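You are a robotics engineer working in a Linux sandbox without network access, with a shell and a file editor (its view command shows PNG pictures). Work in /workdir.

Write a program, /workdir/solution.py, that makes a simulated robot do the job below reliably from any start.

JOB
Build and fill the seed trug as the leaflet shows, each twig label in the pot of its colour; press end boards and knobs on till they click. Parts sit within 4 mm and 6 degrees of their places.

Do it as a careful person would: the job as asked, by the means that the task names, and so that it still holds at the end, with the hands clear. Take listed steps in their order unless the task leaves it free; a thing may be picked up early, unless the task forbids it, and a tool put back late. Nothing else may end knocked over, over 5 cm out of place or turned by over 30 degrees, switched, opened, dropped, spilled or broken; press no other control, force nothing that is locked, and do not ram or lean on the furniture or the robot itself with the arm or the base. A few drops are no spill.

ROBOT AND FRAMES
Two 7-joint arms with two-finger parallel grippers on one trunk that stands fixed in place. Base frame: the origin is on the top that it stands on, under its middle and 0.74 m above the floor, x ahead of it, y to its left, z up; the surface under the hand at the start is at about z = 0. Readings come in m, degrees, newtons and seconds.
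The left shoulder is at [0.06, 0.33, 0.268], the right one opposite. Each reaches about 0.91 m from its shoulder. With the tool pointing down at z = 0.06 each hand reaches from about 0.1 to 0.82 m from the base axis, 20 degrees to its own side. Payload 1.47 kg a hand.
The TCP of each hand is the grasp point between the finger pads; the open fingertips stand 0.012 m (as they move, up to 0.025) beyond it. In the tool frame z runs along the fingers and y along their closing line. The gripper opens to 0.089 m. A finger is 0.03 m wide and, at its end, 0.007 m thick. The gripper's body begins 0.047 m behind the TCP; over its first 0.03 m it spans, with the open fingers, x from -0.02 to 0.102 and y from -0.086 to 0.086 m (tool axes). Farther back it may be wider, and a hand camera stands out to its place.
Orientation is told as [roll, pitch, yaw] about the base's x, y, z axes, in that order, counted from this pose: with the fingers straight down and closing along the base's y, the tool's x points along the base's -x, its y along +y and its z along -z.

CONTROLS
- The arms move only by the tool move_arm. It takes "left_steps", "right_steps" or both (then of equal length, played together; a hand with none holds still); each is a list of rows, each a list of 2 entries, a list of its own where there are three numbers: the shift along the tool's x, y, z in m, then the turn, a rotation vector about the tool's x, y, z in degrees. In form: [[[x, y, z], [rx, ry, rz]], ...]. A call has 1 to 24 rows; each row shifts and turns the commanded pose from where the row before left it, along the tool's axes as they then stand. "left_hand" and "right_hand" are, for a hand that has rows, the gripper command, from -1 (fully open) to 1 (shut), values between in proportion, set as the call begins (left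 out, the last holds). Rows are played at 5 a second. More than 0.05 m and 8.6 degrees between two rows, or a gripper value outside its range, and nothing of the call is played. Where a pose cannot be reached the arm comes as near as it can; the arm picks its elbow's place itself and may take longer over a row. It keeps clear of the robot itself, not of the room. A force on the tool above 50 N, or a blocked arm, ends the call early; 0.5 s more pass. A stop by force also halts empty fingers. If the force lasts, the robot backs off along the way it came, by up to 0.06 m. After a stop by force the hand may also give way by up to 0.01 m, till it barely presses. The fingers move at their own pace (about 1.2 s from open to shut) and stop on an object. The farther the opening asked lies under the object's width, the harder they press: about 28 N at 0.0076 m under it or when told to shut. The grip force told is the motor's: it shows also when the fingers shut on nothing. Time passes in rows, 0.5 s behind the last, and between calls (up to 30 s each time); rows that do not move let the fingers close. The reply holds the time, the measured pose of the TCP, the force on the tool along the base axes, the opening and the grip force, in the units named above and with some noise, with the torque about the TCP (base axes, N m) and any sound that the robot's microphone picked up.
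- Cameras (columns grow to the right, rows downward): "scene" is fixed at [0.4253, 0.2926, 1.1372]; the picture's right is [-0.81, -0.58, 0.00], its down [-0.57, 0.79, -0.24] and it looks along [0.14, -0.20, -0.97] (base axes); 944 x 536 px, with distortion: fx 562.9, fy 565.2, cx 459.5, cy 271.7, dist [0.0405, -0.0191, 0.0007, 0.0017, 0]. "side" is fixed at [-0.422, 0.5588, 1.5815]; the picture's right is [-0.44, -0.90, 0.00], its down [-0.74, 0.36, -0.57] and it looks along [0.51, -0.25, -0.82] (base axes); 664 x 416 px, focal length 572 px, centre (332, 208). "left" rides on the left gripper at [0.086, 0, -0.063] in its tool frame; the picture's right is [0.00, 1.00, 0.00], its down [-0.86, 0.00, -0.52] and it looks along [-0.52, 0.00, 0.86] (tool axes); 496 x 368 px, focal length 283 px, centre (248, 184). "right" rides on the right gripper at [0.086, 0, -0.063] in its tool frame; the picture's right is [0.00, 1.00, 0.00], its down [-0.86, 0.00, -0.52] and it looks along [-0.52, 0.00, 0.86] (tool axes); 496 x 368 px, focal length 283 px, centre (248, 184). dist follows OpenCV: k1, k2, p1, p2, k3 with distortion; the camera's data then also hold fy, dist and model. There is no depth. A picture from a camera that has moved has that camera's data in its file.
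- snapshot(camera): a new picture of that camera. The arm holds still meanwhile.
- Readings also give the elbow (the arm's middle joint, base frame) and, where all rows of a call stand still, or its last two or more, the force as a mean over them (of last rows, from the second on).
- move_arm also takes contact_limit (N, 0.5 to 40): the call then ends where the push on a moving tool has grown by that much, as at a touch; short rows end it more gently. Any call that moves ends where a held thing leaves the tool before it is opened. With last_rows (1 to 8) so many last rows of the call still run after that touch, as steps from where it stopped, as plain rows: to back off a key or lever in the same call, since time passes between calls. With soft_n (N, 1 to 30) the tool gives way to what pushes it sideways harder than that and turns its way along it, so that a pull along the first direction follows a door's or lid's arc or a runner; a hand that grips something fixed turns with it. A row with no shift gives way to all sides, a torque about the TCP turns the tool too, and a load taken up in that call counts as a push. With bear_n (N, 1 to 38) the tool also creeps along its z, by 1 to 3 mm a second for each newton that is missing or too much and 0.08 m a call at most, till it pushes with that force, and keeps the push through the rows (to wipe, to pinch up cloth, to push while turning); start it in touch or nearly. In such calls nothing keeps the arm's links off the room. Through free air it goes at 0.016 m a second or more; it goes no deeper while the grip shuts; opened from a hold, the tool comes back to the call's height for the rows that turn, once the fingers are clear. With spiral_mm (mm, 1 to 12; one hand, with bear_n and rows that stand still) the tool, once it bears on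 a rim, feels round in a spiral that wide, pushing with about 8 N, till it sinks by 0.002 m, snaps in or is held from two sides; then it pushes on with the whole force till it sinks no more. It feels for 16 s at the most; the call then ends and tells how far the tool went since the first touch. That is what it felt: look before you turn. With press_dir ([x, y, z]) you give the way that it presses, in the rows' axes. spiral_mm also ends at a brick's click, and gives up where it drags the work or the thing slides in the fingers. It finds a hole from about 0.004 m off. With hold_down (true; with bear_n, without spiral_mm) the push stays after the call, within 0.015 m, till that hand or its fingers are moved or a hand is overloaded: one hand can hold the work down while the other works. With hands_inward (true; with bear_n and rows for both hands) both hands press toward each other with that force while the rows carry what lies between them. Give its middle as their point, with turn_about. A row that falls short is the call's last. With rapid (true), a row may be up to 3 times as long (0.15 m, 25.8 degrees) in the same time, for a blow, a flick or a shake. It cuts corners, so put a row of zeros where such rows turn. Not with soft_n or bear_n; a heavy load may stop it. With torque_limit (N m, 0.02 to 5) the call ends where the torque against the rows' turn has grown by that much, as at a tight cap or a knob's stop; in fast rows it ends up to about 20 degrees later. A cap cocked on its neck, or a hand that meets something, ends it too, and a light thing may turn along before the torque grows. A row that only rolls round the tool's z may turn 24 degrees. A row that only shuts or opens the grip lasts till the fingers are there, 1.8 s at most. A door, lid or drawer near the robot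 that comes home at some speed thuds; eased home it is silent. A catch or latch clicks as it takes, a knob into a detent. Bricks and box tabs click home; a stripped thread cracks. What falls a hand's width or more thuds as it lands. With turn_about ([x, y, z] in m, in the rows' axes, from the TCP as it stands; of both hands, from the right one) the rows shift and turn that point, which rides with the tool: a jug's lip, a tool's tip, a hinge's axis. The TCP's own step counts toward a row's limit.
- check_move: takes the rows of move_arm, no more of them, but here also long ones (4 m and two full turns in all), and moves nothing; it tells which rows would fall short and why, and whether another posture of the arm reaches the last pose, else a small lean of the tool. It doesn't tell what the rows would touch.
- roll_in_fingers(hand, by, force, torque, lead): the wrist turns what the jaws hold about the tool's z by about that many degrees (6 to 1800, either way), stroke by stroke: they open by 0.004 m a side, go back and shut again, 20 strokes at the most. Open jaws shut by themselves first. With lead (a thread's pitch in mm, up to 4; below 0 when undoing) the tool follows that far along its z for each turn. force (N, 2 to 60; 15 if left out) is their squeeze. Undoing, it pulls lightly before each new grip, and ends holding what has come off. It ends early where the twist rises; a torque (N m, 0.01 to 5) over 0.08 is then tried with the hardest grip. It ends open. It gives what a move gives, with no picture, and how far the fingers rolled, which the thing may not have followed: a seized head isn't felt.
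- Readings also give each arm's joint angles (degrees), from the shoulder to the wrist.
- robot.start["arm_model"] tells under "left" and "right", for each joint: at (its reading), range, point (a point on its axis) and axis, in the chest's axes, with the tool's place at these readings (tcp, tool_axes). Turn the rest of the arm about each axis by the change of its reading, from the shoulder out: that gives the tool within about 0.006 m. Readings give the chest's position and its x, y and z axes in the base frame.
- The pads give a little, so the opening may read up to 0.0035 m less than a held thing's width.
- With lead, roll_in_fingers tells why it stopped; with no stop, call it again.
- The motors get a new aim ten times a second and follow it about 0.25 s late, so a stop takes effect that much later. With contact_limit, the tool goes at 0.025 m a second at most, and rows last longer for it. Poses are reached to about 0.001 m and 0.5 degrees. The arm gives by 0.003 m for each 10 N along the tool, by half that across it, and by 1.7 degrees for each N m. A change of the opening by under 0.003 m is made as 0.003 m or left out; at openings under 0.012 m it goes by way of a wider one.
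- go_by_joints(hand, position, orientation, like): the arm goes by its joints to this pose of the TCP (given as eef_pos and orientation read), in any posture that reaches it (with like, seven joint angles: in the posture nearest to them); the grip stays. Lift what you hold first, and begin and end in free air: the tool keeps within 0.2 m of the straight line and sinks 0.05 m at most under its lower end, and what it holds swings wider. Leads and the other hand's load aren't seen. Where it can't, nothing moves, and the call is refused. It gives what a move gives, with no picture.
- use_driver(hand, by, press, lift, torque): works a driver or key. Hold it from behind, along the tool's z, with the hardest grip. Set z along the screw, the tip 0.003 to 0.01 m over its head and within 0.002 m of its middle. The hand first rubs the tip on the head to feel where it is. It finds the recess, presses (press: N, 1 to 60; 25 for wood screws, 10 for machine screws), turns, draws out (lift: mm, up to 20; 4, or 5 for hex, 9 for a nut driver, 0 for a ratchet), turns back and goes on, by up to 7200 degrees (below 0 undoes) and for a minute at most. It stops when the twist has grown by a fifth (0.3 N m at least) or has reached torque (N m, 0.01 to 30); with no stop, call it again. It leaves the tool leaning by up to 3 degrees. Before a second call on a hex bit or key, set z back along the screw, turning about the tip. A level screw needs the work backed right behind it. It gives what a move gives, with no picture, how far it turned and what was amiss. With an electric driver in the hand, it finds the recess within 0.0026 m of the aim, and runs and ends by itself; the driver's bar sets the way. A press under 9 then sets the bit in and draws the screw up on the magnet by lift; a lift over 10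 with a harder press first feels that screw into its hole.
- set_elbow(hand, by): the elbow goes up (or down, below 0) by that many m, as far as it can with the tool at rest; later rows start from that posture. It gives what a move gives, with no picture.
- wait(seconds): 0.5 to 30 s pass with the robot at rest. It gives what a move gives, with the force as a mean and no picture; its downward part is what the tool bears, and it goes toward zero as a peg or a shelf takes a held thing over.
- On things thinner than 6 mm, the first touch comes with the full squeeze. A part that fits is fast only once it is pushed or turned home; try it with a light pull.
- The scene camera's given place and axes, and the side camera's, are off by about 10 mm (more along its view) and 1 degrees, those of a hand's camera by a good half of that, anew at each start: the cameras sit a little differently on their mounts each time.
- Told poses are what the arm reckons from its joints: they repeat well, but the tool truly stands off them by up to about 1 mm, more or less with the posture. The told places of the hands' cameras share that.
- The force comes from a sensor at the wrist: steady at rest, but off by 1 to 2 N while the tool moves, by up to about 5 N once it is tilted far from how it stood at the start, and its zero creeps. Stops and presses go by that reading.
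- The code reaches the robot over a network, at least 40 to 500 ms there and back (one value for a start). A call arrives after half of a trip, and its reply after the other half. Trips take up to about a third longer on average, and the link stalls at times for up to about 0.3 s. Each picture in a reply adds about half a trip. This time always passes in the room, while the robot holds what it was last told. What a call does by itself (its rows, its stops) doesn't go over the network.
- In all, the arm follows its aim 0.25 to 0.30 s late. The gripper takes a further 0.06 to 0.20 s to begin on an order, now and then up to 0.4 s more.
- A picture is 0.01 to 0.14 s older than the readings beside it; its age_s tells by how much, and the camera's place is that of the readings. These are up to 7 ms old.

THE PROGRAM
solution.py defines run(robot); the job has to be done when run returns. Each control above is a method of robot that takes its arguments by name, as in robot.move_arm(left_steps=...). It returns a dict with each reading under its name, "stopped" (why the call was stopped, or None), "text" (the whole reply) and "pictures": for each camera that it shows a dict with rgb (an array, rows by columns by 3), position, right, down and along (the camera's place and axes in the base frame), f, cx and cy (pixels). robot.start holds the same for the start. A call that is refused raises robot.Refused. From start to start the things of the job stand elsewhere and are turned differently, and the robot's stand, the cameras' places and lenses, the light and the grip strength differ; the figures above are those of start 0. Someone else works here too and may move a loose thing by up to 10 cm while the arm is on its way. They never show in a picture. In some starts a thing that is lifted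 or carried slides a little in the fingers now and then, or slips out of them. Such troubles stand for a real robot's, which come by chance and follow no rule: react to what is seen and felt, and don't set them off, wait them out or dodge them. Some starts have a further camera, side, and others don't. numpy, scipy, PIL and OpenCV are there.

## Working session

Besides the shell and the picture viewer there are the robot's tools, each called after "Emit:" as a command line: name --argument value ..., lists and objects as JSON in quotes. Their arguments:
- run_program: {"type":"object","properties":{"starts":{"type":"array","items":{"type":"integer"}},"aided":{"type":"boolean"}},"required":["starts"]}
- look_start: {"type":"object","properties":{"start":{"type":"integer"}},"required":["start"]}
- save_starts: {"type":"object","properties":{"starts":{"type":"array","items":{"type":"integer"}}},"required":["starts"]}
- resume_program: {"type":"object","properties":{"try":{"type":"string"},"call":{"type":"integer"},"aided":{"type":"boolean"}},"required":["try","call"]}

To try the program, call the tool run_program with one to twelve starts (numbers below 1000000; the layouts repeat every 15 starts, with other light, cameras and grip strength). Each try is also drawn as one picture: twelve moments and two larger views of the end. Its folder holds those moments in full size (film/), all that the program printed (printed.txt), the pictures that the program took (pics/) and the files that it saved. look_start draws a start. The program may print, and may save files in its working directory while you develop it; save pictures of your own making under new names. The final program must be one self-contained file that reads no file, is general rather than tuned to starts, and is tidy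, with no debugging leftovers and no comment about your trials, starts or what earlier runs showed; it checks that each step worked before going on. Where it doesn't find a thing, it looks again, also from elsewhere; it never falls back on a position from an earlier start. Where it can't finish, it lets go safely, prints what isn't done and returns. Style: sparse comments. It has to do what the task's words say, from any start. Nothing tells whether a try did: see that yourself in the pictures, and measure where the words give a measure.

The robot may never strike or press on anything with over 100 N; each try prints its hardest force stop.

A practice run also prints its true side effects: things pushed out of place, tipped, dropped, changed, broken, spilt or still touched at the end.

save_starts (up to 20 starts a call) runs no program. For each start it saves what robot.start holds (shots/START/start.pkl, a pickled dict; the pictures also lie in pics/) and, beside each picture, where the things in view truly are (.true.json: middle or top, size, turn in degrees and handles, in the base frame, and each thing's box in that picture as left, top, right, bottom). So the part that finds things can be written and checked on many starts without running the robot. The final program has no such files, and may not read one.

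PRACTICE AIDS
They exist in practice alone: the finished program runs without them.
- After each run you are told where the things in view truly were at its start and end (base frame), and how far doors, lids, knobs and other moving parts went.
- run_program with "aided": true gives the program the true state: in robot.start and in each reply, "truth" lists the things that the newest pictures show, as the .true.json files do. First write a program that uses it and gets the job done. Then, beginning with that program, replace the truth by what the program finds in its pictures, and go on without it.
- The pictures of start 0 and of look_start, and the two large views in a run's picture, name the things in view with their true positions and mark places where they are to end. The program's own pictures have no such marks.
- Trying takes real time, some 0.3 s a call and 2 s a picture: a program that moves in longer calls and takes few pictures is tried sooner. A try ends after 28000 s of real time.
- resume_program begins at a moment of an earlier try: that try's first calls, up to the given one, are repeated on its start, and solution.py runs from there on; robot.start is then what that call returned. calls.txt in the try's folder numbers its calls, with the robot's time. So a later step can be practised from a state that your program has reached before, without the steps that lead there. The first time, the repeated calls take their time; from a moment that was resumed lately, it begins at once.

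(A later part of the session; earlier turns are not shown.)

```bash
cd /workdir && ls && cat build.sh && grep -n "near" src/*.py | head -60
```

```text
L.sh
__pycache__
brief.sh
build.sh
cache
dev
e.py
e2.py
ed.py
fitlib.py
lab.py
layouts.py
m_col.py
m_end.py
m_end2.py
m_fix.py
m_floor.py
m_link.py
m_link2.py
m_link3.py
m_link4.py
m_rest.py
main.py
mkresume.py
pics
runs
shots
sims.sh
solution.py
src
src_old1
src_old2
src_old3
src_old4
src_old5
src_old6
src_old7
src_old8
src_old9
start0
t_b.py
t_b2.py
t_c.py
t_cal.py
t_chk.py
t_col.py
t_cover.py
t_dbg.py
t_drag.py
t_e.py
t_end.py
t_ends.py
t_ends2.py
t_far.py
t_find.py
t_fl.py
t_fl2.py
t_gr.py
t_gr2.py
t_gr3.py
t_h.py
t_h9.py
t_hx.py
t_k.py
t_k2.py
t_k3.py
t_k4.py
t_kn.py
t_l.py
t_l2.py
t_l3.py
t_leaf.py
t_len.py
t_len2.py
t_len3.py
t_len4.py
t_len5.py
t_lf.py
t_lf2.py
t_lf3.py
t_lf4.py
t_map.py
t_miss.py
t_miss2.py
t_moved.py
t_n.py
t_near.py
t_o.py
t_o2.py
t_perch.py
t_perch2.py
t_pitch.py
t_plan.py
t_pop.py
t_pop2.py
t_pop3.py
t_pr.py
t_push.py
t_r.py
t_rand.py
t_refind.py
t_rt.py
t_s.py
t_shape.py
t_sim.py
t_slide.py
t_sup.py
t_surf.py
t_tints.py
t_u.py
t_u2.py
t_u3.py
t_v.py
t_w.py
t_x.py
t_x2.py
t_x3.py
t_x4.py
t_x5.py
t_y.py
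t_z.py
t_zoom.py
tools.py
tr.py
v
worlds
x_base.py
#!/bin/bash
cd /workdir; cat src/*.py > main.py; cat main.py $@ > solution.py; python3 -m py_compile solution.py
src/10_geometry.py:9:from scipy.optimize import linear_sum_assignment
src/10_geometry.py:136:        near = (abs(offset) < self.extents()[:, None] + other.extents()[None] + most).all(2)
src/10_geometry.py:137:        i, j = np.nonzero(near)
src/10_geometry.py:162:        near = ((centres + extents > low) & (centres - extents < high)).all(1)
src/10_geometry.py:163:        axes = self.poses[near, :3, :3]
src/10_geometry.py:164:        start = (points[None] - centres[near, None]) @ axes
src/10_geometry.py:166:        half = (self.halves + self.radii[:, None])[near, None]
src/20_arm.py:101:        """Postures with the wrist turned over, which reach nearer to the shoulder."""
src/20_arm.py:107:        """Elbow-up postures for the tool poses, or those nearest to `like`; and which of them can be taken."""
src/40_sight.py:288:    """The pose, near one of the turned poses after one of the shifts, at which the outline shows best, and how well."""
src/40_sight.py:313:    """The pose, cocked or perched near a seat, at which the shape shows best."""
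src/40_sight.py:326:    """Different poses near the spot, turned any way, at which the shape shows best in the views."""
src/40_sight.py:439:            near = max(1.2, 1.1 * MM * view.lens[0, 0] / apart(view.pose, part.pose))
src/40_sight.py:440:            pixels, normals, weights = view.match(edges, np.ones(len(edges), bool), np.ceil(2 * near))
src/40_sight.py:443:            hits.append((misses < near) & (weights > 0.15) & (view.surfaces[edges["surface"], y, x] > 60))
src/50_hand.py:220:    def lifted(self, near, free):
src/50_hand.py:222:        pose = self.arm.tool(near)[0]
src/50_hand.py:228:        ways = [[near]]
src/50_hand.py:229:        for joints, fine in (self.arm.solve(group, near) for group in groups):
src/50_hand.py:230:            further = (way + [posture] for posture in joints[fine & (abs(joints[:, 6] - near[6]) < 90)]
src/50_hand.py:328:        """Takes the joints' direct way to a posture, in nearly straight stretches; False if it ends in another.
src/50_hand.py:391:        """Sets the opening of the empty hand, at the nearest place where the fingers have the room for it."""
src/60_bench.py:7:def nearest_turn(pose, shape, like):
src/60_bench.py:147:    def find_again(self, thing, views, near=True):
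src/60_bench.py:153:            pose, score = view.find(thing.whole(), rest, covered, before[:3, 3] if near else None)
src/60_bench.py:155:                thing.move(nearest_turn(pose, thing.shape, before))
src/60_bench.py:277:        thing.move(nearest_turn(thing.pose, thing.shape, before))
src/60_bench.py:400:                    floor.move(nearest_turn(floor.pose, FLOOR, facing))
src/60_bench.py:414:    for k, paint in zip(*linear_sum_assignment(misses ** 2 * np.sqrt([[sum(some)] for some in weights]))):
src/80_job.py:30:        pose = nearest_turn(self.pose, thing.shape, thing.pose)
src/80_job.py:196:            return raised(nearest_turn(thing.pose, thing.shape, stand.part) @ grasp.entry, height, stand.up)
src/80_job.py:229:        thing.move(nearest_turn(thing.pose, thing.shape, plan.take.part))
src/80_job.py:282:        return nearest_turn(raised(place.pose, height), thing.shape, thing.pose) @ inverse(hand.grip)
src/80_job.py:350:            thing.move(nearest_turn(place.pose, thing.shape, thing.pose))
src/80_job.py:354:                return thing.move(nearest_turn(place.pose, thing.shape, thing.pose))
src/80_job.py:374:        thing.move(nearest_turn(place.pose, thing.shape, thing.pose))
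src/80_job.py:496:        """Brings nearer what could not be reached past the half-built trug."""
```

```bash
cd /workdir && cat src/80_job.py
```

```text
# ---------------------------------------------------------------- the job

GATES = {END: [0.019], SLAT: [0.042], PLATE: [0.125, 0.026], POT: [0.032], LABEL: [0.043], HANDLE: [0.028],
         KNOB: [0.016]}
BOARDS = (END, SLAT, HANDLE)
SEATED = {END: 0.004, SLAT: 0.003, PLATE: 0.003, POT: 0.004, LABEL: 0.008, HANDLE: 0.003, KNOB: 0.005}


class Awkward(Trouble):
    """A part cannot be put in as it is held."""


class Place:
    """Where a part is to go: a seat in the frame of what will carry it, or a pose on the table."""

    def __init__(self, shape, carrier, seat, colour=""):
        self.shape, self.carrier, self.seat, self.colour = shape, carrier, seat, colour
        self.gates = GATES[shape] if carrier else [0.015]
        self.thing = None
        self.snaps = self.loose = bool(carrier) and carrier.shape is FLOOR and shape in PUSHES

    def __str__(self):
        return f"{self.colour} {self.shape.name}".strip()

    @property
    def pose(self):
        return self.carrier.pose @ self.seat if self.carrier else self.seat

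    def fits(self, thing, leeway=1.0):
        pose = nearest_turn(self.pose, thing.shape, thing.pose)
        off = np.linalg.norm(apply(pose, thing.shape.heart) - apply(thing.pose, thing.shape.heart))
        leeway *= 1.6 if thing.shape is LABEL else 1.0
        return off < 0.0035 * leeway and angle_between(pose, thing.pose) < (9 if thing.shape is KNOB else 5) * leeway


def leaflet_steps(floor, pots):
    return [*[Place(END, floor, flat(x, 0, 0.014, 90)) for x in (-0.105, 0.105)],
            *[Place(SLAT, floor, shift(0, y, 0.0155)) for y in (0.0702, -0.0702)],
            Place(PLATE, floor, shift(z=0.032)),
            *[Place(POT, floor, shift(x * MM, y * MM, 0.014), colour) for colour, (x, y) in POT_PLACES.items()],
            *[Place(LABEL, pots[colour], shift(z=0.012), colour) for colour in POT_PLACES],
            Place(HANDLE, floor, shift(z=0.126)),
            *[Place(KNOB, floor, shift(x, 0, 0.138)) for x in (-0.105, 0.105)]]


class Job:
    def __init__(self, robot):
        self.bench = Bench(robot)
        self.steps = []

    def prepare(self):
        bench = self.bench
        for hand in bench.hands:
            hand.glide(raised(hand.pose, max(0.4 - hand.pose[2, 3], 0.01)), 0.03)
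            hand.repose(hand.aloft)
            hand.repose(hand.parked)
        for _ in range(3):
            try:
                bench.survey()
                break
            except Trouble as trouble:
                print(f"survey: {trouble}")
        else:
            raise Trouble("the parts could not be surveyed")
        self.steps = leaflet_steps(bench.all_of(FLOOR)[0], {pot.colour: pot for pot in bench.all_of(POT)})

    # ------------------------------------------------------------ planning

    def resting_places(self, thing, *further):
        """Places at which a part can be put down for a while, the handiest first."""
        bench, shape = self.bench, thing.shape
        yield from (Place(shape, rack, seat) for rack, seat in bench.free_seats(shape))
        for hand in bench.hands:
            if not hand.held:
                hand.park()
        spots, bare = bench.picture().bare_table()
        obstacles = bench.clutter(thing)
        for rest in [rest for rest in RESTS[shape] if shape is not PLATE or not rest[2, 3]] + list(further):
            yaws = range(0, 360, 30) if shape.repeat or lean_of(rest) > 1 else [0]
            poses = np.array([flat(*spot, yaw) @ rest for spot in spots[bare > 0.035][::23] for yaw in yaws])
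            points = shape.edges["point"][:60] @ poses[:, :3, :3].transpose(0, 2, 1) + poses[:, None, :3, 3]
            cells = np.rint((points[..., :2] - spots[0, :2]) / 0.005).astype(int) @ [1, len(np.unique(spots[:, 0]))]
            margin = bare[cells.clip(0, len(bare) - 1)].min(1)
            poses, margin = poses[margin > 0.015], margin[margin > 0.015]
            reach = np.min([np.linalg.norm(poses[:, :2, 3] - hand.arm.shoulder[:2], axis=1) for hand in bench.hands], 0)
            costs = (abs(reach - 0.5) + 0.2 * np.linalg.norm(poses[:, :3, 3] - thing.pose[:3, 3], axis=1)
                     - 3 * np.minimum(margin, 0.06) + 0.05 * CHANCE.random(len(poses)))
            for pose in poses[np.argsort(costs)[:60]]:
                if gaps_at(shape.boxes, pose, obstacles, 0.02)[0] > 0.012:
                    yield Place(shape, None, pose)

    def access(self, thing, pose=None, elbow=0.008):
        """How a thing can be left at a pose, or taken where it is."""
        obstacles = self.bench.obstacles(thing)
        if pose is not None:
            return Access(thing, pose, obstacles, False, elbow)
        access = Access(thing, thing.pose, obstacles, True, elbow)
        if has_fallen(thing.pose) or access.open_to(self.bench.hands):
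            return access
        return Access(thing, thing.pose, obstacles, True, elbow, flipped=True)

    def stopover(self, source, target):
        """A plan that brings a thing to where it is handier for the target, or more upright; and that place."""
        hands, thing = self.bench.hands, source.thing
        if source.open_to(hands):
            onward = [grasp for grasp in source.grasps if any(target.stands(hand, grasp) for hand in hands)]
            for stop in self.resting_places(thing):
                plan = best_plan(hands, source, self.access(thing, stop.pose))
                if plan and (lean_of(thing.pose) - 45 > lean_of(stop.pose) > 45 or best_plan(
                        hands, Access(thing, stop.pose, target.obstacles, True, target.elbow), target, onward)):
                    return plan, stop
        return None

    def plan_for(self, things, place):
        """The best plan to bring one of the things to the place, or else to a stopover, and where it leads; or None.

        A board that has fallen over is taken up anyhow, for the other hand to take it over.
        """
        hands = self.bench.hands
        for elbow in (0.008, 0.002):
            pairs = [(self.access(thing, None, elbow), self.access(thing, place.pose, elbow)) for thing in things]
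            plan = cheapest(best_plan(hands, *pair) for pair in pairs) or cheapest(
                best_plan(hands, source, source) for source, _ in pairs
                if place.shape in BOARDS and has_fallen(source.thing.pose))
            move = (plan, place) if plan else next(filter(None, (self.stopover(*pair) for pair in pairs)), None)
            if move:
                return move
        return None

    def meeting(self, giver, place):
        """A posture in which a hand can hold its part out to the other hand, and the other's plan; or None."""
        thing, obstacles, taker = giver.held, self.bench.obstacles(giver.held), giver.other
        leans = [turn("x", roll) for roll in (0, 25, -25, 45, -45)] + [turn("y", pitch) for pitch in (40, -40, 90, -90)]
        poses = np.array([flat(x, y, z, yaw) @ lean for x in (0.4, 0.5, 0.6) for y in (-0.1, 0, 0.1)
                          for z in (0.22, 0.3) for yaw in range(0, 360, 15) for lean in leans])
        tools, tool = poses @ inverse(giver.grip), giver.tool_boxes()
        joints, fine = giver.arm.solve(tools)
        poses, tools, joints = poses[fine], tools[fine], joints[fine]
        gaps = np.min([room(tool, tools, obstacles), giver.arm_room(joints, obstacles),
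                       giver.robot_room(joints, tool, taker.body(taker.parked))], 0)
        facing = tools[:, 1, 2] * np.sign(taker.arm.shoulder[1])
        costs = giver.dislike(joints) - facing + CHANCE.random(len(poses))
        target, found = self.access(thing, place.pose), []
        firm = GRASPS[thing.shape] + [grasp for grasp in FALLEN_GRASPS[thing.shape] if grasp.firm]
        onward = [grasp for grasp in firm if target.stands(taker, grasp)]
        for k in [k for k in np.argsort(costs) if gaps[k] > 0.04][:200]:
            source = Access(thing, poses[k], obstacles + giver.body(joints[k]).grown(0.015), True)
            plan = best_plan([taker], source, target if onward else source, onward or GRASPS[thing.shape])
            if plan:
                found.append((joints[k], plan))
            if len(found) == 12:
                break
        return min(found, key=lambda meeting: meeting[1].cost, default=None)

    def stand_for(self, hand, place):
        """Where the hand has to be to leave its part at the place as it holds it now, broadside to the other hand."""
        def cost(stand):
            broadside = abs(stand.tool[:2, 1] @ unit((hand.other.arm.shoulder * [0, 1, 0] - stand.tool[:3, 3] / 2)[:2]))
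            return stand.cost + abs(stand.joints - hand.joints).max() / 400 - 0.8 * broadside

        for elbow, grace in ((0.008, 0.0), (0.003, 0.002)):
            access = Access(hand.held, place.pose, self.bench.obstacles(hand.held), False, elbow, grace)
            stands = access.stands(hand, hand.grasp_as_held())
            if stands:
                return min(stands, key=cost)
        return None

    # ------------------------------------------------------------ taking

    def confirm(self, hand, thing):
        """Makes sure by the hand's own camera that the thing is where the hand is heading."""
        bench, believed = self.bench, thing.pose
        view = bench.picture(hand)
        if thing is hand.other.held:
            hand.other.sight_load([view, bench.picture(hand.other)])
        elif thing not in bench.notice([view]) or not bench.place_by_sight(thing, [view], NUDGED):
            bench.lose(thing)
        if bench.lost or apart(thing.pose, believed) > 0.006 or angle_between(thing.pose, believed) > 8:
            raise Trouble(f"the {thing} is not where it was")
        if thing.shape in PAINTED:
            self.confirm_colour(thing)

    def confirm_colour(self, thing):
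        """Names the colours of the waiting pots or labels anew, now that one of them was seen from close by."""
        colour, done = thing.colour, [step.thing for step in self.steps]
        name_colours([other for other in self.bench.all_of(thing.shape) if other not in done])
        for place, pot in itertools.product(self.steps, self.bench.all_of(POT)):
            if place.shape is LABEL and place.colour == pot.colour:
                place.carrier = pot
        if thing.colour != colour:
            raise Trouble(f"the {thing} was taken for {colour}")

    def reach_down(self, hand, thing, grasp, stand):
        """Comes down on a thing, with a look from above and another from just over it; returns the tool's goal."""
        def goal(height=0.0):
            return raised(nearest_turn(thing.pose, thing.shape, stand.part) @ grasp.entry, height, stand.up)

        hand.prepare_fingers(grasp.wide)
        hand.approach(stand)
        self.confirm(hand, thing)
        top = (thing.boxes().corners() @ stand.up).max()
        tips = (finger_boxes(grasp.wide).at(goal()).corners() @ stand.up).min()
        over = np.clip(top + 0.008 - tips, 0.008, stand.rise * 0.8)
        way = straight(hand.pose, goal(stand.rise * 0.9), 0.01)
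        touched = hand.follow(way + straight(way[-1], goal(over), 0.005), contact_limit=4)
        if not touched:
            self.confirm(hand, thing)
            way = straight(hand.pose, goal(over * 0.8), 0.005)
            touched = hand.follow(way + straight(way[-1], goal(), 0.003), contact_limit=3)
        if not hand.is_at(goal(), 0.002 if touched and not has_fallen(thing.pose) else 0.005):
            hand.failed.append(stand.joints_above)
            raise Trouble(f"the fingers did not get to the {thing}")
        return goal()

    def pick(self, plan):
        """Takes a thing from where it rests, or out of the other hand."""
        hand, thing, grasp, giver = plan.hand, plan.thing, plan.grasp, plan.hand.other
        hand.arrive(self.reach_down(hand, thing, grasp, plan.take), 0.0013)
        if grasp.lean:
            # The higher finger only just gets down to the part, so the lower one is set on the table.
            hand.glide(raised(hand.pose, -0.004), MM, contact_limit=3)
        hand.set_opening(0.0)
        if abs(hand.opening - grasp.width + MM) > 0.004:
            hand.set_opening(grasp.wide)
            hand.failed.append(plan.take.joints_above)
            if thing is not giver.held:
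                self.bench.lose(thing)
            raise Trouble(f"the fingers missed the {thing}")
        thing.move(nearest_turn(thing.pose, thing.shape, plan.take.part))
        hand.take(thing, grasp)
        if thing is giver.held:
            giver.held = None
            giver.set_opening(giver.grasp.wide)
            giver.glide(giver.pose @ shift(z=-0.04), 0.008, contact_limit=5)
        else:
            thing.origin = thing.pose
        hand.withdraw()
        self.sight_held(hand)

    def regrasp(self, hand, place):
        """Hands a part that is held awkwardly over to the other hand, or else puts it down to be taken anew."""
        meeting = hand.held.shape in BOARDS and hand.grasp not in GRASPS[hand.held.shape] and self.meeting(hand, place)
        if meeting:
            hand.travel(meeting[0])
            self.pick(meeting[1])
        else:
            self.set_down(hand)

    # ------------------------------------------------------------ putting

    def post_watcher(self, hand, place, stand):
        """Brings the other hand's camera to where it sees the held part go in; returns the hands that see it."""
        thing, bench = hand.held, self.bench
        poses = [raised(stand.part, height) for height in place.gates]
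        points = np.concatenate([apply(pose, thing.shape.edges["point"][:60]) for pose in poses])
        others = hand.body() + hand.body(stand.joints)
        screen = hand.body(hand.arm.solve(raised(stand.tool, place.gates[-1]), stand.joints)[0])

        def broadside(lenses):
            sight = unit(lenses[:, :3, 3] - points.mean(0))
            return 0.15 + abs(sight @ stand.tool[:3, 1])

        watcher = bench.go_to_look(bench.viewpoints(hand.other, points, (0.17, 0.22, 0.28, 0.36), (20, 32, 45, 58),
                                                    broadside, [thing], others, screen))
        return [watcher, hand] if watcher else [hand]

    def sight_held(self, hand, eyes=None, carrier=None):
        """Measures how the part sits in the fingers, and where it is against what is to carry it."""
        thing, bench = hand.held, self.bench
        views = [bench.picture(one) for one in eyes or [hand]]
        if carrier and carrier not in bench.notice(views):
            bench.lose(carrier.carrier or carrier)
            raise Trouble(f"the {carrier} is not where it was")
        hand.sight_load(views)
        if carrier:
            fit(views, {thing: hand.grip_slack(), carrier: NUDGED}, bench.things, (2.5, 1.5), axes={thing: hand.pose})
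            hand.grip = inverse(hand.pose) @ thing.pose
        return views

    def tool_for(self, hand, place, height=0.0):
        thing = hand.held
        return nearest_turn(raised(place.pose, height), thing.shape, thing.pose) @ inverse(hand.grip)

    def line_up(self, hand, place, gate, eyes):
        """Brings the held part by sight to a height right over its seat."""
        for _ in range(4):
            self.sight_held(hand, eyes, place.carrier)
            goal = self.tool_for(hand, place, gate)
            aside = np.linalg.norm((goal - hand.pose)[:2, 3]) + angle_between(hand.pose, goal) / 600
            off = np.hypot(aside, (goal - hand.pose)[2, 3])
            if aside > 0.012:
                raise Trouble(f"the {hand.held} is no longer over its place")
            if off > 0.0012:
                level = raised(goal, max(hand.pose[2, 3] - goal[2, 3], 0) * 0.8)
                way = straight(hand.pose, level, 0.005) if off > 0.01 else [hand.pose]
                hand.follow(way + straight(way[-1], goal, 0.005), contact_limit=6)
            if off < 0.004:
                break

    def height(self, hand, place):
        return hand.held.pose[2, 3] - place.pose[2, 3]

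    def lower(self, hand, place, height, enough):
        """Lowers the held part to a height over its seat, feeling round for the way in if it catches."""
        for catches in range(3):
            way = self.height(hand, place) - height
            goal = raised(hand.pose, -way) if catches else self.tool_for(hand, place, height)
            hand.glide(goal, 0.002 if way < 0.05 else 0.004, contact_limit=5)
            if self.height(hand, place) > enough and catches < 2:
                hand.bear(9, spiral=3 * catches)
            if self.height(hand, place) <= enough:
                return True
        return False

    def insert(self, hand, place, eyes):
        gates = place.gates
        stages = [(gate, below, below + 0.004) for gate, below in zip(gates, gates[1:])]
        stages.append((gates[-1], -0.003, SEATED[place.shape]))
        for _ in range(3):
            for gate, below, enough in stages:
                if self.height(hand, place) > gate - 0.004:
                    self.line_up(hand, place, gate, eyes)
                if not self.lower(hand, place, below, enough):
                    break
            else:
                if place.shape is not HANDLE or not place.carrier:
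                    return
                # The handle swings in the fingers so easily that a peg in its way is not felt.
                self.sight_held(hand, eyes, place.carrier)
                if place.fits(hand.held, 1.3):
                    return
            hand.glide(raised(hand.pose, gate + 0.002 - self.height(hand, place)), 0.005)
        raise Awkward(f"the {hand.held} does not go in")

    def press(self, hand, forces):
        """Bears down ever harder till there is a click, unless the hand slides off."""
        clicks, start = self.bench.clicks, hand.pose
        for force in forces:
            if self.bench.clicks == clicks and np.linalg.norm((hand.pose - start)[:2, 3]) < 0.004:
                hand.bear(force)

    def check(self, place, views, leeway=1.0):
        """Looks whether a part that was let go sits in its place, from further sides while there is doubt."""
        bench, thing = self.bench, place.thing
        slack = {thing: SETTLED, **({place.carrier: NUDGED} if place.carrier else {})}
        for heights, enough in ((None, 0.45), ((30, 45), 0.4), ((60, 75), 0.3)):
            if heights:
                with contextlib.suppress(Barred):
                    views = [*views, bench.look_at(outline_points(thing), (0.2, 0.26, 0.34), heights, but=[thing])]
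            thing.move(nearest_turn(place.pose, thing.shape, thing.pose))
            fit(views, slack, bench.things, (6, 4, 2.5, 1.5))
            shows = support(views, [thing], bench.things)[0] > enough and not bench.seems_perched(thing, views)
            if shows and place.fits(thing, leeway):
                return thing.move(nearest_turn(place.pose, thing.shape, thing.pose))
        place.thing = None
        if not shows:
            bench.lose(thing)
        raise Trouble(f"the {thing} does not sit right")

    def put(self, hand, place):
        thing, bench = hand.held, self.bench
        stand = self.stand_for(hand, place)
        if not stand:
            raise Awkward(f"the {thing} cannot be put in as it is held")
        hand.approach(stand)
        eyes = self.post_watcher(hand, place, stand)
        clicks = bench.clicks
        self.insert(hand, place, eyes)
        # A knob would slide up between the pads and only just catch, so it is pressed on after it is let go.
        if place.snaps and thing.shape is END and bench.clicks == clicks and hand.grasp in GRASPS[END]:
            self.press(hand, (12, 17, 21, 25))
        hand.held, place.thing = None, thing
        thing.rest_on(place.carrier)
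        thing.move(nearest_turn(place.pose, thing.shape, thing.pose))
        hand.set_opening(hand.grasp.loose)
        place.loose = place.snaps and bench.clicks <= clicks
        hand.withdraw()
        self.check(place, [bench.picture(one) for one in eyes])

    def set_down(self, hand):
        """Puts the held part down anywhere: at worst just as it hangs in the fingers, or back where it came from."""
        thing = hand.held
        lowest = (thing.boxes() + finger_boxes(hand.grasp.loose).at(hand.pose)).bottom().min()
        anywhere = self.resting_places(thing, shift(*-thing.pose[:2, 3], 0.002 - lowest) @ thing.pose)
        back = [Place(thing.shape, None, raised(thing.origin, height)) for height in (0, 0.004, 0.008, 0.014)]
        for place in itertools.chain(back if thing.shape is PLATE else [], anywhere, back):
            if self.stand_for(hand, place):
                return self.put(hand, place)
        raise Stuck(f"no place to put the {thing} down")

    def touch(self, access, pushes):
        """Comes down on a part with shut fingertips; returns the hand, or None if there is no way."""
        plan = best_plan(self.bench.hands, access, access, pushes)
        if not plan:
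            return None
        plan.hand.prepare_fingers(0.0)
        plan.hand.approach(plan.take)
        plan.hand.glide(raised(plan.take.tool, 0.008), 0.005, contact_limit=5)
        plan.hand.glide(raised(plan.take.tool, -0.006), 0.002, contact_limit=5)
        return plan.hand

    def push_home(self, place):
        """Presses on a part's top till it clicks."""
        bench, thing, clicks = self.bench, place.thing, self.bench.clicks
        hand = self.touch(self.access(thing), PUSHES[thing.shape])
        if hand:
            self.press(hand, (14, 20, 26, 32, 38))
            hand.withdraw()
        place.loose = bench.clicks <= clicks
        if place.loose:
            self.check(place, [])
            raise Stuck(f"the {thing} did not click")

    def drag(self, thing):
        """Slides a part that cannot be taken where it lies to where it has more room."""
        bench, points = self.bench, apply(thing.pose, thing.shape.skin()[0])
        dots, clutter = Boxes([shift(*point) for point in points], 0 * points, 0 * points[:, 0]), bench.clutter(thing)

        def passing(boxes, way):
            return boxes.at([shift(*-way * part) for part in np.linspace(0, 1, 7)])

        def roominess(way):
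            inward = ramp(np.linalg.norm((points + way - [0.5, 0, 0]) * [1, 1.3, 0], axis=1), 0.5, 0.35)
            return (dots.at(shift(*way)).gaps(clutter, 0.04) + 0.05 * inward).mean()

        least, pushes = min(dots.gaps(clutter).min(), 0) - MM, pushes_on(thing)
        ways = sorted(grid((-0.09, 0.1), (-0.09, 0.1), 0.01), key=roominess, reverse=True)
        for way in [way for way in ways if dots.gaps(passing(clutter, way)).min() > least][:30:3]:
            access = Access(thing, thing.pose, passing(bench.obstacles(thing), way), True, 0.035)
            access.poses = access.poses[:1]
            hand = self.touch(access, pushes)
            if hand:
                return hand.bear(5, rows=hand.rows_through(straight(hand.pose, shift(*way) @ hand.pose, 0.008)))

    # ------------------------------------------------------------ the steps

    def recover(self, place):
        """Gets the hands into the clear and finds what has gone astray."""
        for hand in self.bench.hands:
            hand.withdraw()
        while self.bench.lost:
            thing = max(self.bench.lost, key=lambda thing: len(thing.load))
            belongs = place.carrier and thing.shape is place.shape
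            self.bench.locate(thing, [(place.carrier, place.seat)] if belongs else [])

    def advance(self, place, things):
        """Makes the next move toward having a part fast in its place."""
        holder = next((hand for hand in self.bench.hands if hand.held), None)
        if place.thing:
            self.push_home(place)
        elif holder:
            try:
                self.put(holder, place)
            except Awkward as trouble:
                print(f"{place}: {trouble}")
                self.regrasp(holder, place)
        elif any(map(place.fits, things)):
            place.thing = next(filter(place.fits, things))
            place.thing.rest_on(place.carrier)
        elif move := self.plan_for(things, place):
            plan, stop = move
            self.pick(plan)
            if stop is not place:
                self.put(plan.hand, stop)
        else:
            thing = things[CHANCE.integers(len(things))]
            if has_fallen(thing.pose) or not (thing.carrier or self.access(thing).open_to(self.bench.hands)):
                self.drag(thing)
            self.bench.lose(thing)
            raise Stuck(f"no way to take the {thing}")

    def parts_for(self, place):
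        done = [step.thing for step in self.steps]
        return [thing for thing in self.bench.things + self.bench.lost
                if thing.shape is place.shape and thing.colour == place.colour and thing not in done]

    def mount(self, place, chosen=()):
        """Gets the chosen part, or any that belongs there, into the place, whatever goes wrong on the way."""
        for thing in chosen or self.parts_for(place):
            if has_fallen(thing.pose) and thing in self.bench.things:
                self.bench.lose(thing)
        patience = 24
        while patience > 0:
            patience -= 1
            try:
                self.recover(place)
                self.advance(place, chosen or self.parts_for(place))
            except Trouble as trouble:
                print(f"{place}: {trouble}")
                patience -= 6 * isinstance(trouble, Stuck)
            if place.thing and not place.loose:
                return
        raise Trouble(f"gave up on the {place}")

    def fetch_early(self):
        """Brings nearer what could not be reached past the half-built trug."""
        bench = self.bench
        for k, place in enumerate(self.steps):
            gone = [thing for step in self.steps[:k + 1] for thing in bench.all_of(step.shape)]
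            later = join([bench.obstacles(*gone), *[step.shape.boxes.at(step.pose) for step in self.steps[:k]]])
            for thing in self.parts_for(place):
                if not Access(thing, thing.pose, later, True, 0.016).open_to(bench.hands):
                    move = self.stopover(self.access(thing), Access(thing, place.pose, later))
                    if move:
                        self.mount(move[1], [thing])

    def count_clicks(self):
        """Presses on the knobs again if a part was heard to come off and has not clicked since."""
        needed, knobs = sum(place.snaps for place in self.steps), self.steps[-2:]
        for place in knobs:
            if self.bench.clicks < needed:
                with contextlib.suppress(Trouble):
                    self.push_home(place)
        for place in knobs:
            place.loose = self.bench.clicks < needed

    def inspect(self):
        """Looks the finished trug over from two sides."""
        bench, floor = self.bench, self.bench.all_of(FLOOR)[0]
        for _ in range(3):
            views = [bench.look_at(outline_points(*floor.with_load()), (0.27, 0.34, 0.42), (35, 45, 55),
                                   lambda lenses: 1.2 + lenses[:, :3, 2] @ floor.pose[:3, 1] * side,
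                                   but=floor.with_load()) for side in (1, -1)]
            if floor in bench.notice(views):
                break
            self.recover(self.steps[-1])
        for place in self.steps:
            try:
                self.check(place, views, 2.0)
            except Trouble as trouble:
                print(f"{place}: {trouble}")

    def undone(self):
        return [place for place in self.steps if not place.thing or place.loose]

    def build(self):
        self.prepare()
        frame = Thing(PLATE_FRAME, raised(self.bench.all_of(PLATE)[0].pose, -PLATE_STAND))
        self.fetch_early()
        for _ in range(3):
            for place in self.undone():
                self.mount(place)
                if place.shape is PLATE and frame not in self.bench.things:
                    self.bench.things.append(frame)
            self.count_clicks()
            self.inspect()
            if not self.undone():
                break

    def finish(self):
        """Puts down what is still held and takes the hands away."""
        for hand in self.bench.hands:
            with contextlib.suppress(Trouble):
                if hand.held:
                    self.set_down(hand)
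        for hand in self.bench.hands * 2:
            with contextlib.suppress(Trouble):
                hand.park()


def run(robot):
    job = Job(robot)
    try:
        job.build()
    except Exception as trouble:
        print(f"Stopped: {trouble}.")
    job.finish()
    if not job.steps:
        print("Not done: no part of the trug is built.")
    elif job.undone():
        print("Not done: " + ", ".join(map(str, job.undone())) + ".")
    else:
        print("The trug is built and filled.")
```

```bash
cd /workdir && cat src/60_bench.py
```

```text
# ---------------------------------------------------------------- knowing where things are

NEEDED = {FLOOR: 1, LEAFLET: 1, PLATE: 1, END_RACK: 1, SLAT_RACK: 1, HANDLE: 1, HOLDER: 1, POT: 6, KNOB: 2}
TALL = {LEAFLET: 265, END_RACK: 155, HOLDER: 95}


def nearest_turn(pose, shape, like):
    """Of the poses at which the shape looks the same, the one turned least from `like`."""
    rest = pose[:3, :3].T @ like[:3, :3]
    yaw = np.degrees(np.arctan2(rest[1, 0] - rest[0, 1], rest[0, 0] + rest[1, 1]))
    return pose @ turn("z", shape.repeat * round(yaw / shape.repeat) if shape.repeat else yaw)


def camera_poses(target, distances, heights):
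    """Tool poses from all round that have the target a little above the middle of the hand camera's picture."""
    return np.array([flat(*target, bearing) @ turn("y", 270 - height) @ turn("z", roll)
                     @ shift(z=-distance) @ turn("x", -9) @ inverse(LENS)
                     for bearing in range(0, 360, 15) for height in heights for roll in (90, -90)
                     for distance in distances])


class Bench:
    """The table with all that is on it, the cameras and the hands."""

    def __init__(self, robot):
        self.robot, self.state = robot, robot.start
        self.hands = [Hand(self, name) for name in HANDS]
        self.scene = Camera()
        self.things, self.lost = [], []
        self.berth, self.clicks = 0.045, 0

    def all_of(self, shape):
        return [thing for thing in self.things if thing.shape is shape]

    def taken(self, *but):
        return join([thing.boxes() for thing in self.things if thing not in but])

    def obstacles(self, *but):
        """The room that things take, and all the room that one not yet found might take."""
        heights = [TALL.get(shape, 50) for shape in self.missing()]
        heights += [max(50, thing.whole().boxes.corners()[..., 2].max() / MM) for thing in self.lost]
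        return self.taken(*but) + WALLS + (block(*np.ravel(TABLE) / MM, 0, max(heights)) if heights else Boxes())

    def clutter(self, *but):
        """The obstacles and the robot's fixed parts."""
        return join([self.obstacles(*but), MAST, *[hand.arm.column for hand in self.hands]])

    def body(self):
        return join([MAST, *[hand.body() for hand in self.hands]])

    def picture(self, hand=None):
        name = hand.name if hand else "scene"
        picture = self.robot.snapshot(camera=name)["pictures"][name]
        if not hand:
            return View(picture, self.scene, self.body().grown(0.01))
        return View(picture, hand.camera, join([MAST, hand.arm.column, hand.other.body(),
                                                finger_boxes(hand.opening).at(hand.pose)]).grown(1.2 * MM))

    def viewpoints(self, hand, points, distances, heights, merit, but, others, screen):
        """Postures from which the hand's camera sees the points, as (merit, hand, joints), the best first.

        The arm keeps clear of the boxes in `others`; those in `screen` stand in its light.
        """
        poses = camera_poses((points.min(0) + points.max(0)) / 2, distances, heights)
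        poses = np.concatenate([poses, [hand.pose]])
        joints, fine = hand.arm.solve(poses)
        tool, obstacles = hand_boxes(FULL_OPENING) + finger_boxes(0.02), self.obstacles()
        fine &= joints[:, 3] > 45
        fine[fine] = room(tool, poses[fine], obstacles) >= self.berth
        poses, joints = poses[fine], joints[fine]
        if not len(poses):
            return []
        elbow_room = hand.robot_room(joints, tool, others)
        fine = (hand.arm_room(joints, obstacles) >= self.berth) & (elbow_room > 0.035)
        lenses = poses @ LENS
        seen = (points - lenses[:, None, :3, 3]) @ lenses[:, :3, :3]
        across, down = seen[..., 0] / seen[..., 2], seen[..., 1] / seen[..., 2]
        framed = (seen[..., 2] > 0.05) & (abs(across) < 0.8) & (down > -0.58) & (down < 0.55)
        framed &= (down < 0.12) | (abs(across) < 0.33)
        worth = framed * (0.2 / np.maximum(seen[..., 2], 0.15)) ** 0.5
        way = abs(joints - hand.joints).max(1)
        bonus = merit(lenses) * (1 - way / 1200) * np.where(way < 25, 1.1, 1.0) * (0.7 + 5 * elbow_room)
        bonus /= 1 + hand.dislike(joints) + ramp(joints[:, 5], 20, 5)
        hiding = solids([thing for thing in self.things if thing not in but]) + screen + MAST
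        likely = [k for k in np.argsort(-worth.mean(1) * bonus) if fine[k]][:150]
        scores = {k: (worth[k] * ~hiding.hide(lenses[k, :3, 3], points)).mean() * bonus[k] for k in likely}
        chosen = []
        for k in sorted(scores, key=lambda k: -scores[k]):
            if scores[k] > 0.02 and all(abs(joints[k] - joints[other]).max() > 35 for other in chosen):
                chosen.append(k)
        return [(scores[k], hand, joints[k]) for k in chosen[:5]]

    def go_to_look(self, viewpoints):
        """Brings a hand to the best of the viewpoints that it can get to; returns that hand, or None."""
        viewpoints = sorted(viewpoints, key=lambda viewpoint: -viewpoint[0])
        for k, (_, hand, joints) in enumerate(viewpoints + viewpoints[:2]):
            with contextlib.suppress(Barred):
                hand.prepare_fingers(FULL_OPENING)
                hand.travel(joints, thorough=k >= len(viewpoints))
                return hand
        return None

    def look_at(self, points, distances=(0.24, 0.32, 0.42), heights=(45, 60, 75), merit=lambda lenses: 1.0,
                hands=None, but=()):
        """A picture of the points by the free hand that sees them best."""
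        others = {hand: hand.other.body_to_stay() for hand in hands or self.hands if not hand.held}
        hand = self.go_to_look([viewpoint for hand, other in others.items() for viewpoint
                                in self.viewpoints(hand, points, distances, heights, merit, but, other, other)])
        if not hand:
            raise Barred("no place to look from")
        return self.picture(hand)

    def sweep(self, order):
        """Pictures of one patch of the table after another, from above and then from lower down."""
        patch = grid((-0.12, 0.13), (-0.12, 0.13), 0.04, [0.02])
        for heights in ((65, 80, 90), (40, 55)):
            for points in sorted((centre + patch for centre in grid((0.15, 0.9), (-0.25, 0.26), 0.24)), key=order):
                with contextlib.suppress(Barred):
                    yield self.look_at(points, (0.3, 0.38, 0.48), heights)

    def place_by_sight(self, thing, views, slack=RESTING):
        """Fits a thing and its load to the views: True if they bear it out, False if not, None if it hardly shows."""
        before = thing.pose
        if support(views, thing.with_load(), self.things)[1] < 12:
            return None
        thing.move(by_its_ends(views, thing, self.things))
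        fit(views, {thing: slack}, self.things, (6, 4, 2.5, 1.5))
        thing.move(by_its_pitch(views, thing, self.things))
        share, count = support(views, thing.with_load(), self.things)
        if share > 0.5 * thing.clarity() and count > 8:
            return True
        thing.move(before)
        return False

    def seems_perched(self, thing, views):
        """Whether the views bear out a cocked or perched pose much better than the one believed."""
        believed, share = thing.pose, support(views, [thing], self.things)[0]
        if share > 0.75:
            return False
        thing.move(perched_pose(views, thing.whole(), believed))
        fit(views, {thing: PERCHED}, self.things, (6, 4, 2.5, 1.5))
        gain = support(views, [thing], self.things)[0] - share
        off = apply(thing.pose - believed, thing.shape.heart)
        thing.move(believed)
        return gain > 0.2 and np.linalg.norm(off) > 0.0045

    def find_again(self, thing, views, near=True):
        """Searches the views for a thing that no longer stands where it did."""
        before = thing.pose
        covered = self.taken(*thing.with_load())
        rest = turn("z", -yaw_of(before)) @ shift(*-before[:2, 3]) @ before
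        for view in views:
            pose, score = view.find(thing.whole(), rest, covered, before[:3, 3] if near else None)
            if score > 0.5 * thing.clarity():
                thing.move(nearest_turn(pose, thing.shape, before))
                if angle_between(thing.pose, before) < 60 and self.place_by_sight(thing, views):
                    return True
                thing.move(before)
        return False

    def notice(self, views):
        """Brings what is believed up to date with the views; returns the things that they bear out."""
        seen = []
        for thing in self.things:
            if not thing.carrier and all(hand.held is not thing for hand in self.hands):
                before, distance = thing.pose, min(apart(view.pose, thing.pose) for view in views)
                there = self.place_by_sight(thing, views, NUDGED)
                if there or (there is False and self.find_again(thing, views)):
                    seen += thing.with_load()
                    for part in thing.with_load():
                        if not part.colour and apart(before, thing.pose) > 0.015:
                            part.tints = []
                    if distance > thing.seen_from + 0.05 and apart(before, thing.pose) < 0.005:
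                        thing.move(before)
                    else:
                        thing.seen_from = distance
                elif there is False and thing.shape is FLOOR and thing.load:
                    self.lose(thing)
        for thing in seen:
            if thing.shape in PAINTED:
                thing.tints += [tint for view in views for tint in view.tint(thing, solids(self.things, thing))]
        return seen

    def take_stock(self, view, shapes=NEEDED):
        """Adds the things that are still missing and show in the view."""
        for shape in shapes:
            while shape in self.missing():
                rest = shift(z=PLATE_STAND if shape is PLATE else 0)
                thing = Thing(shape, rest)
                for part, place in STOCK.get(shape, []):
                    Thing(part, place, thing)
                pose, score = view.find(thing.whole(), rest, self.taken().grown(2 * MM))
                if score < (0.72 if shape.radius < 0.05 or shape is HANDLE else 0.5):
                    break
                thing.move(pose)
                self.things += thing.with_load()

    def missing(self):
        return [shape for shape, count in NEEDED.items() if len(self.all_of(shape)) < count]

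    def forget(self, thing):
        self.things = [other for other in self.things if other not in thing.with_load()]

    def lose(self, thing):
        thing.rest_on(None)
        self.forget(thing)
        if thing not in self.lost:
            self.lost.append(thing)

    def free_seats(self, shape):
        return [(rack, seat) for rack in self.things for part, seat in STOCK.get(rack.shape, [])
                if part is shape and all(apart(rack.pose @ seat, thing.pose) > 0.015 for thing in rack.load)]

    def spot(self, thing, views, around, seats):
        """Fits a lost thing to the views in every way in which it may lie; returns the best (share, pose, carrier)."""
        shape, covered, things = thing.whole(), self.taken(), self.things + thing.with_load()
        guesses = [(carrier.pose @ seat, NUDGED, carrier) for carrier, seat in self.free_seats(thing.shape) + seats]
        guesses += [(view.find(shape, rest, covered, around)[0], RESTING, None)
                    for rest in RESTS.get(thing.shape, [np.eye(4)]) for view in views[-2:]]
        if thing.shape in RESTS:
            guesses += [(pose, SETTLED, None) for pose in tumbled_poses(views, shape, around, self.things)]
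            guesses += [(perched_pose(views, shape, carrier.pose @ seat), PERCHED, carrier) for carrier, seat in seats]
        found = [(0.0, thing.pose, None)]
        for pose, slack, carrier in guesses:
            if pose is not None:
                thing.move(pose)
                fit(views, {thing: slack}, things, (8, 6, 4, 2.5, 1.5))
                share, count = support(views, thing.with_load(), things)
                others = [other for other in self.things if other.shape is not HOLDER and other is not carrier]
                share -= solids(others).contain(apply(thing.pose, shape.skin()[0])).mean()
                share -= 0.08 * (slack is SETTLED) + 0.15 * (slack is PERCHED) + 0.3 * is_rim(shape, thing.pose[:3, 3])
                found.append((share * count / (count + 10), thing.pose, carrier))
        return max(found, key=lambda one: one[0])

    def search_round(self, thing, around, seats):
        """Looks for a lost thing round a spot, from one side after another; True once it is borne out from close by."""
        def novelty(lenses):
            sights = [unit(lenses[:, :3, 3] - around) @ unit(view.eye - around) for view in views]
            return 0.2 + ramp(np.max(sights, 0), 0.97, 0.6) if views else 1.0

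        views, patch = [], around + grid((-0.1, 0.11), (-0.1, 0.11), 0.04, [0.02])
        for heights in ((75, 90), (45, 60), (45, 60), (30, 45)):
            with contextlib.suppress(Barred):
                views.append(self.look_at(patch, (0.26, 0.32, 0.4), heights, novelty))
                self.notice(views[-1:])
                share, pose, _ = self.spot(thing, views, around, seats) if len(views) > 1 else (0, None, None)
                if share > 0.4:
                    thing.move(pose)
                    views.append(self.look_at(outline_points(thing), (0.2, 0.26, 0.34), (35, 50, 65), novelty))
                    share, pose, carrier = self.spot(thing, views, around, seats)
                if share > 0.56 * thing.clarity():
                    ways_up = [pose, pose @ shift(z=0.02) @ turn("y", 180)] if thing.shape is KNOB else [pose]
                    thing.move(max(ways_up, key=lambda up: sum(view.hollowness(up, self.taken()) for view in views)))
                    thing.rest_on(carrier)
                    return True
        return False

    def locate(self, thing, seats):
        """Searches for a lost thing, first round where it was last and then all over the table."""
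        before = thing.pose
        last = apply(before, thing.shape.heart) * [1, 1, 0]

        def spots():
            yield last
            for view in self.sweep(lambda points: np.linalg.norm(points.mean(0) - last)):
                self.notice([view])
                found = [view.find(thing.whole(), rest, self.taken()) for rest in RESTS.get(thing.shape, [np.eye(4)])]
                pose, score = max(found, key=lambda one: one[1])
                if score > 0.55 * thing.clarity():
                    yield apply(pose, thing.shape.heart) * [1, 1, 0]

        if not any(self.search_round(thing, around, seats) for around in spots()):
            thing.move(before)
            raise Stuck(f"the {thing} was not found")
        if thing.shape in (PLATE, HANDLE) and lean_of(thing.pose) > 120:
            thing.move(thing.pose @ shift(z=thing.shape.edges["point"][:, 2].max()) @ turn("x", 180))
        thing.move(nearest_turn(thing.pose, thing.shape, before))
        self.lost.remove(thing)
        self.things += thing.with_load()

    def make_sure_of(self, shape):
        """Finds a large thing anew with a hand's camera, first where it is believed to be; returns the view."""
        guesses = self.all_of(shape)
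        for guess in guesses:
            self.forget(guess)

        def looks():
            for guess in guesses:
                front = guess.pose[:3, :3] @ (LEAFLET_FACE[:3, 2] if shape is LEAFLET else UP)
                with contextlib.suppress(Barred):
                    yield self.look_at(outline_points(guess), (0.38, 0.46, 0.54), (45, 60, 75),
                                       lambda lenses: ramp(-lenses[:, :3, 2] @ front, 0.4, 0.9))
            yield from self.sweep(lambda points: abs(points[:, 0].mean() - 0.5))

        for view in looks():
            self.take_stock(view, [shape])
            if self.all_of(shape):
                return view
        raise Trouble(f"the {shape.name} was not found")

    def register(self, view, anchor):
        """Nudges a view whose camera is not yet set right till the anchor shows where it is believed to be."""
        def spread(some, scale):
            return some @ twist(CHANCE.normal(size=(len(some), 6)) * MOUNTING * scale / 2)

        sharp = anchor.whole()
        sharp.edges["depth"][::2] /= 3
        turned = np.array([anchor.pose @ turn("z", yaw) for yaw in range(-6, 7, 3)])
        shifts = grid((-0.06, 0.06), (-0.06, 0.06), 0.007, np.linspace(-0.04, 0.04, 9))
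        seen = Thing(anchor.shape, best_pose({view: view.free_of(view.body)}, sharp, turned, shifts, spread)[0])
        fit([view], {seen: 2 * MOUNTING}, [seen], (8, 6, 4, 3, 2))
        view.nudge = view.nudge @ inverse(view.pose) @ anchor.pose @ inverse(seen.pose) @ view.pose
        return support([view], [anchor], [anchor])[0] > 0.6

    def calibrate(self, overview):
        """Sets the cameras right on their mounts by looking at the floor from several sides."""
        floor = self.all_of(FLOOR)[0]
        views, points = [], outline_points(floor)
        for hand in self.hands:
            own = []

            def novelty(lenses):
                likeness = [np.einsum("nij,ij->n", lenses[:, :3, :3], view.told[:3, :3]) for view in own]
                return 3.2 - np.max(likeness, 0).clip(0.3) if own else 1.0

            for _ in range(3):
                own.append(self.look_at(points, (0.27, 0.34, 0.42), (50, 65, 80), novelty, [hand], [floor]))
            views += own
        views = [view for view in [*views, overview] if self.register(view, floor)]
        cameras = [hand.camera for hand in self.hands]
        fit(views, {floor: RESTING * 2}, [floor], (2, 6, 4, 3, 2, 1.5), cameras + [self.scene])
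        good = [view for view in views if support([view], [floor], [floor])[0] > 0.6
                and abs(untwist(view.nudge) / POSTURE).max() < 5]
        return views if all(sum(view.camera is camera for view in good) == 3 for camera in cameras) else None

    def adjust(self, views):
        """Refines the cameras' mounts and all places together."""
        fit(views, {thing: RESTING for thing in self.things if not thing.carrier}, self.things, (6, 6, 4, 3, 2, 1.5),
            [hand.camera for hand in self.hands] + [self.scene])

    def right_way_round(self, floor, views):
        """The floor's pose with its back toward +y: by its grain, or else toward the leaflet or away from the robot."""
        grain = np.concatenate([[0.0], *[view.grain(floor.pose, solids(self.things, floor)) for view in views]]).mean()
        facing = floor.pose[:3, 1] @ (self.all_of(LEAFLET)[0].pose[:3, 1] + [1, 0, 0])
        return floor.pose @ turn("z", 0 if grain + 0.015 * np.sign(facing) > 0 else 180)

    def survey(self):
        """Finds every part, first in the scene camera's picture and then with the hands' cameras."""
        for hand in self.hands:
            hand.park()
        self.things, self.berth = [], 0.045
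        overview = self.picture()
        self.take_stock(overview)
        reading = self.make_sure_of(LEAFLET)
        for attempt in range(3):
            if attempt or not self.all_of(FLOOR):
                self.make_sure_of(FLOOR)
            views = self.calibrate(overview)
            if views:
                break
            for hand in self.hands:
                hand.park()
            overview = self.picture()
        else:
            raise Trouble("the cameras could not be set right on the floor")
        self.things = self.all_of(FLOOR) + self.all_of(LEAFLET)
        for view in reversed(views):
            self.take_stock(view)
        self.adjust(views)
        self.berth = 0.02
        facing = self.right_way_round(self.all_of(FLOOR)[0], views)
        views.insert(0, reading)
        seen = [thing for view in views if view is not overview for thing in self.notice([view])]

        def well_seen(points):
            hiding = solids(self.things)
            return np.any([view.frames(points, 15) & ~(hiding + view.body).hide(view.eye, points) for view in views], 0)

        sweep = (view for _ in range(2) for view in self.sweep(lambda points: well_seen(points).mean()))
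        for _ in range(80):
            unseen = [thing for thing in self.things
                      if thing not in seen or (thing.shape in PAINTED and not thing.tints)]
            if any(thing.shape is LEAFLET for thing in unseen):
                view = self.make_sure_of(LEAFLET)
                seen += self.all_of(LEAFLET)
            elif unseen:
                thing = unseen[0].carrier or unseen[0]
                view = self.look_at(outline_points(*thing.with_load()), but=thing.with_load())
                seen += self.notice([view])
                if thing not in seen:
                    self.forget(thing)
            elif self.missing():
                view = next(sweep, None)
                if not view:
                    break
                seen += self.notice([view])
            else:
                self.adjust(views)
                for floor in self.all_of(FLOOR):
                    floor.move(nearest_turn(floor.pose, FLOOR, facing))
                name_colours(self.all_of(POT))
                return name_colours(self.all_of(LABEL))
            self.take_stock(view)
            views.append(view)
        raise Trouble("not found: " + ", ".join(shape.name for shape in self.missing()))


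def name_colours(things):
    """Shares their paints out among like things, going most by those that were seen from close by."""
    paints = [thing.colour for thing in things if thing.colour] or list(PAINTS)
    weights = [[weight for weight, *_ in thing.tints] for thing in things]
    tints = [np.average(thing.tints, 0, some)[1:] for thing, some in zip(things, weights)]
    misses = np.linalg.norm(np.array(tints)[:, None] - [PAINTS[paint] for paint in paints], axis=2)
    for k, paint in zip(*linear_sum_assignment(misses ** 2 * np.sqrt([[sum(some)] for some in weights]))):
        things[k].colour = paints[paint]


def outline_points(*things):
    return np.concatenate([apply(thing.pose, thing.shape.edges["point"][:90 // len(things)]) for thing in things])
```

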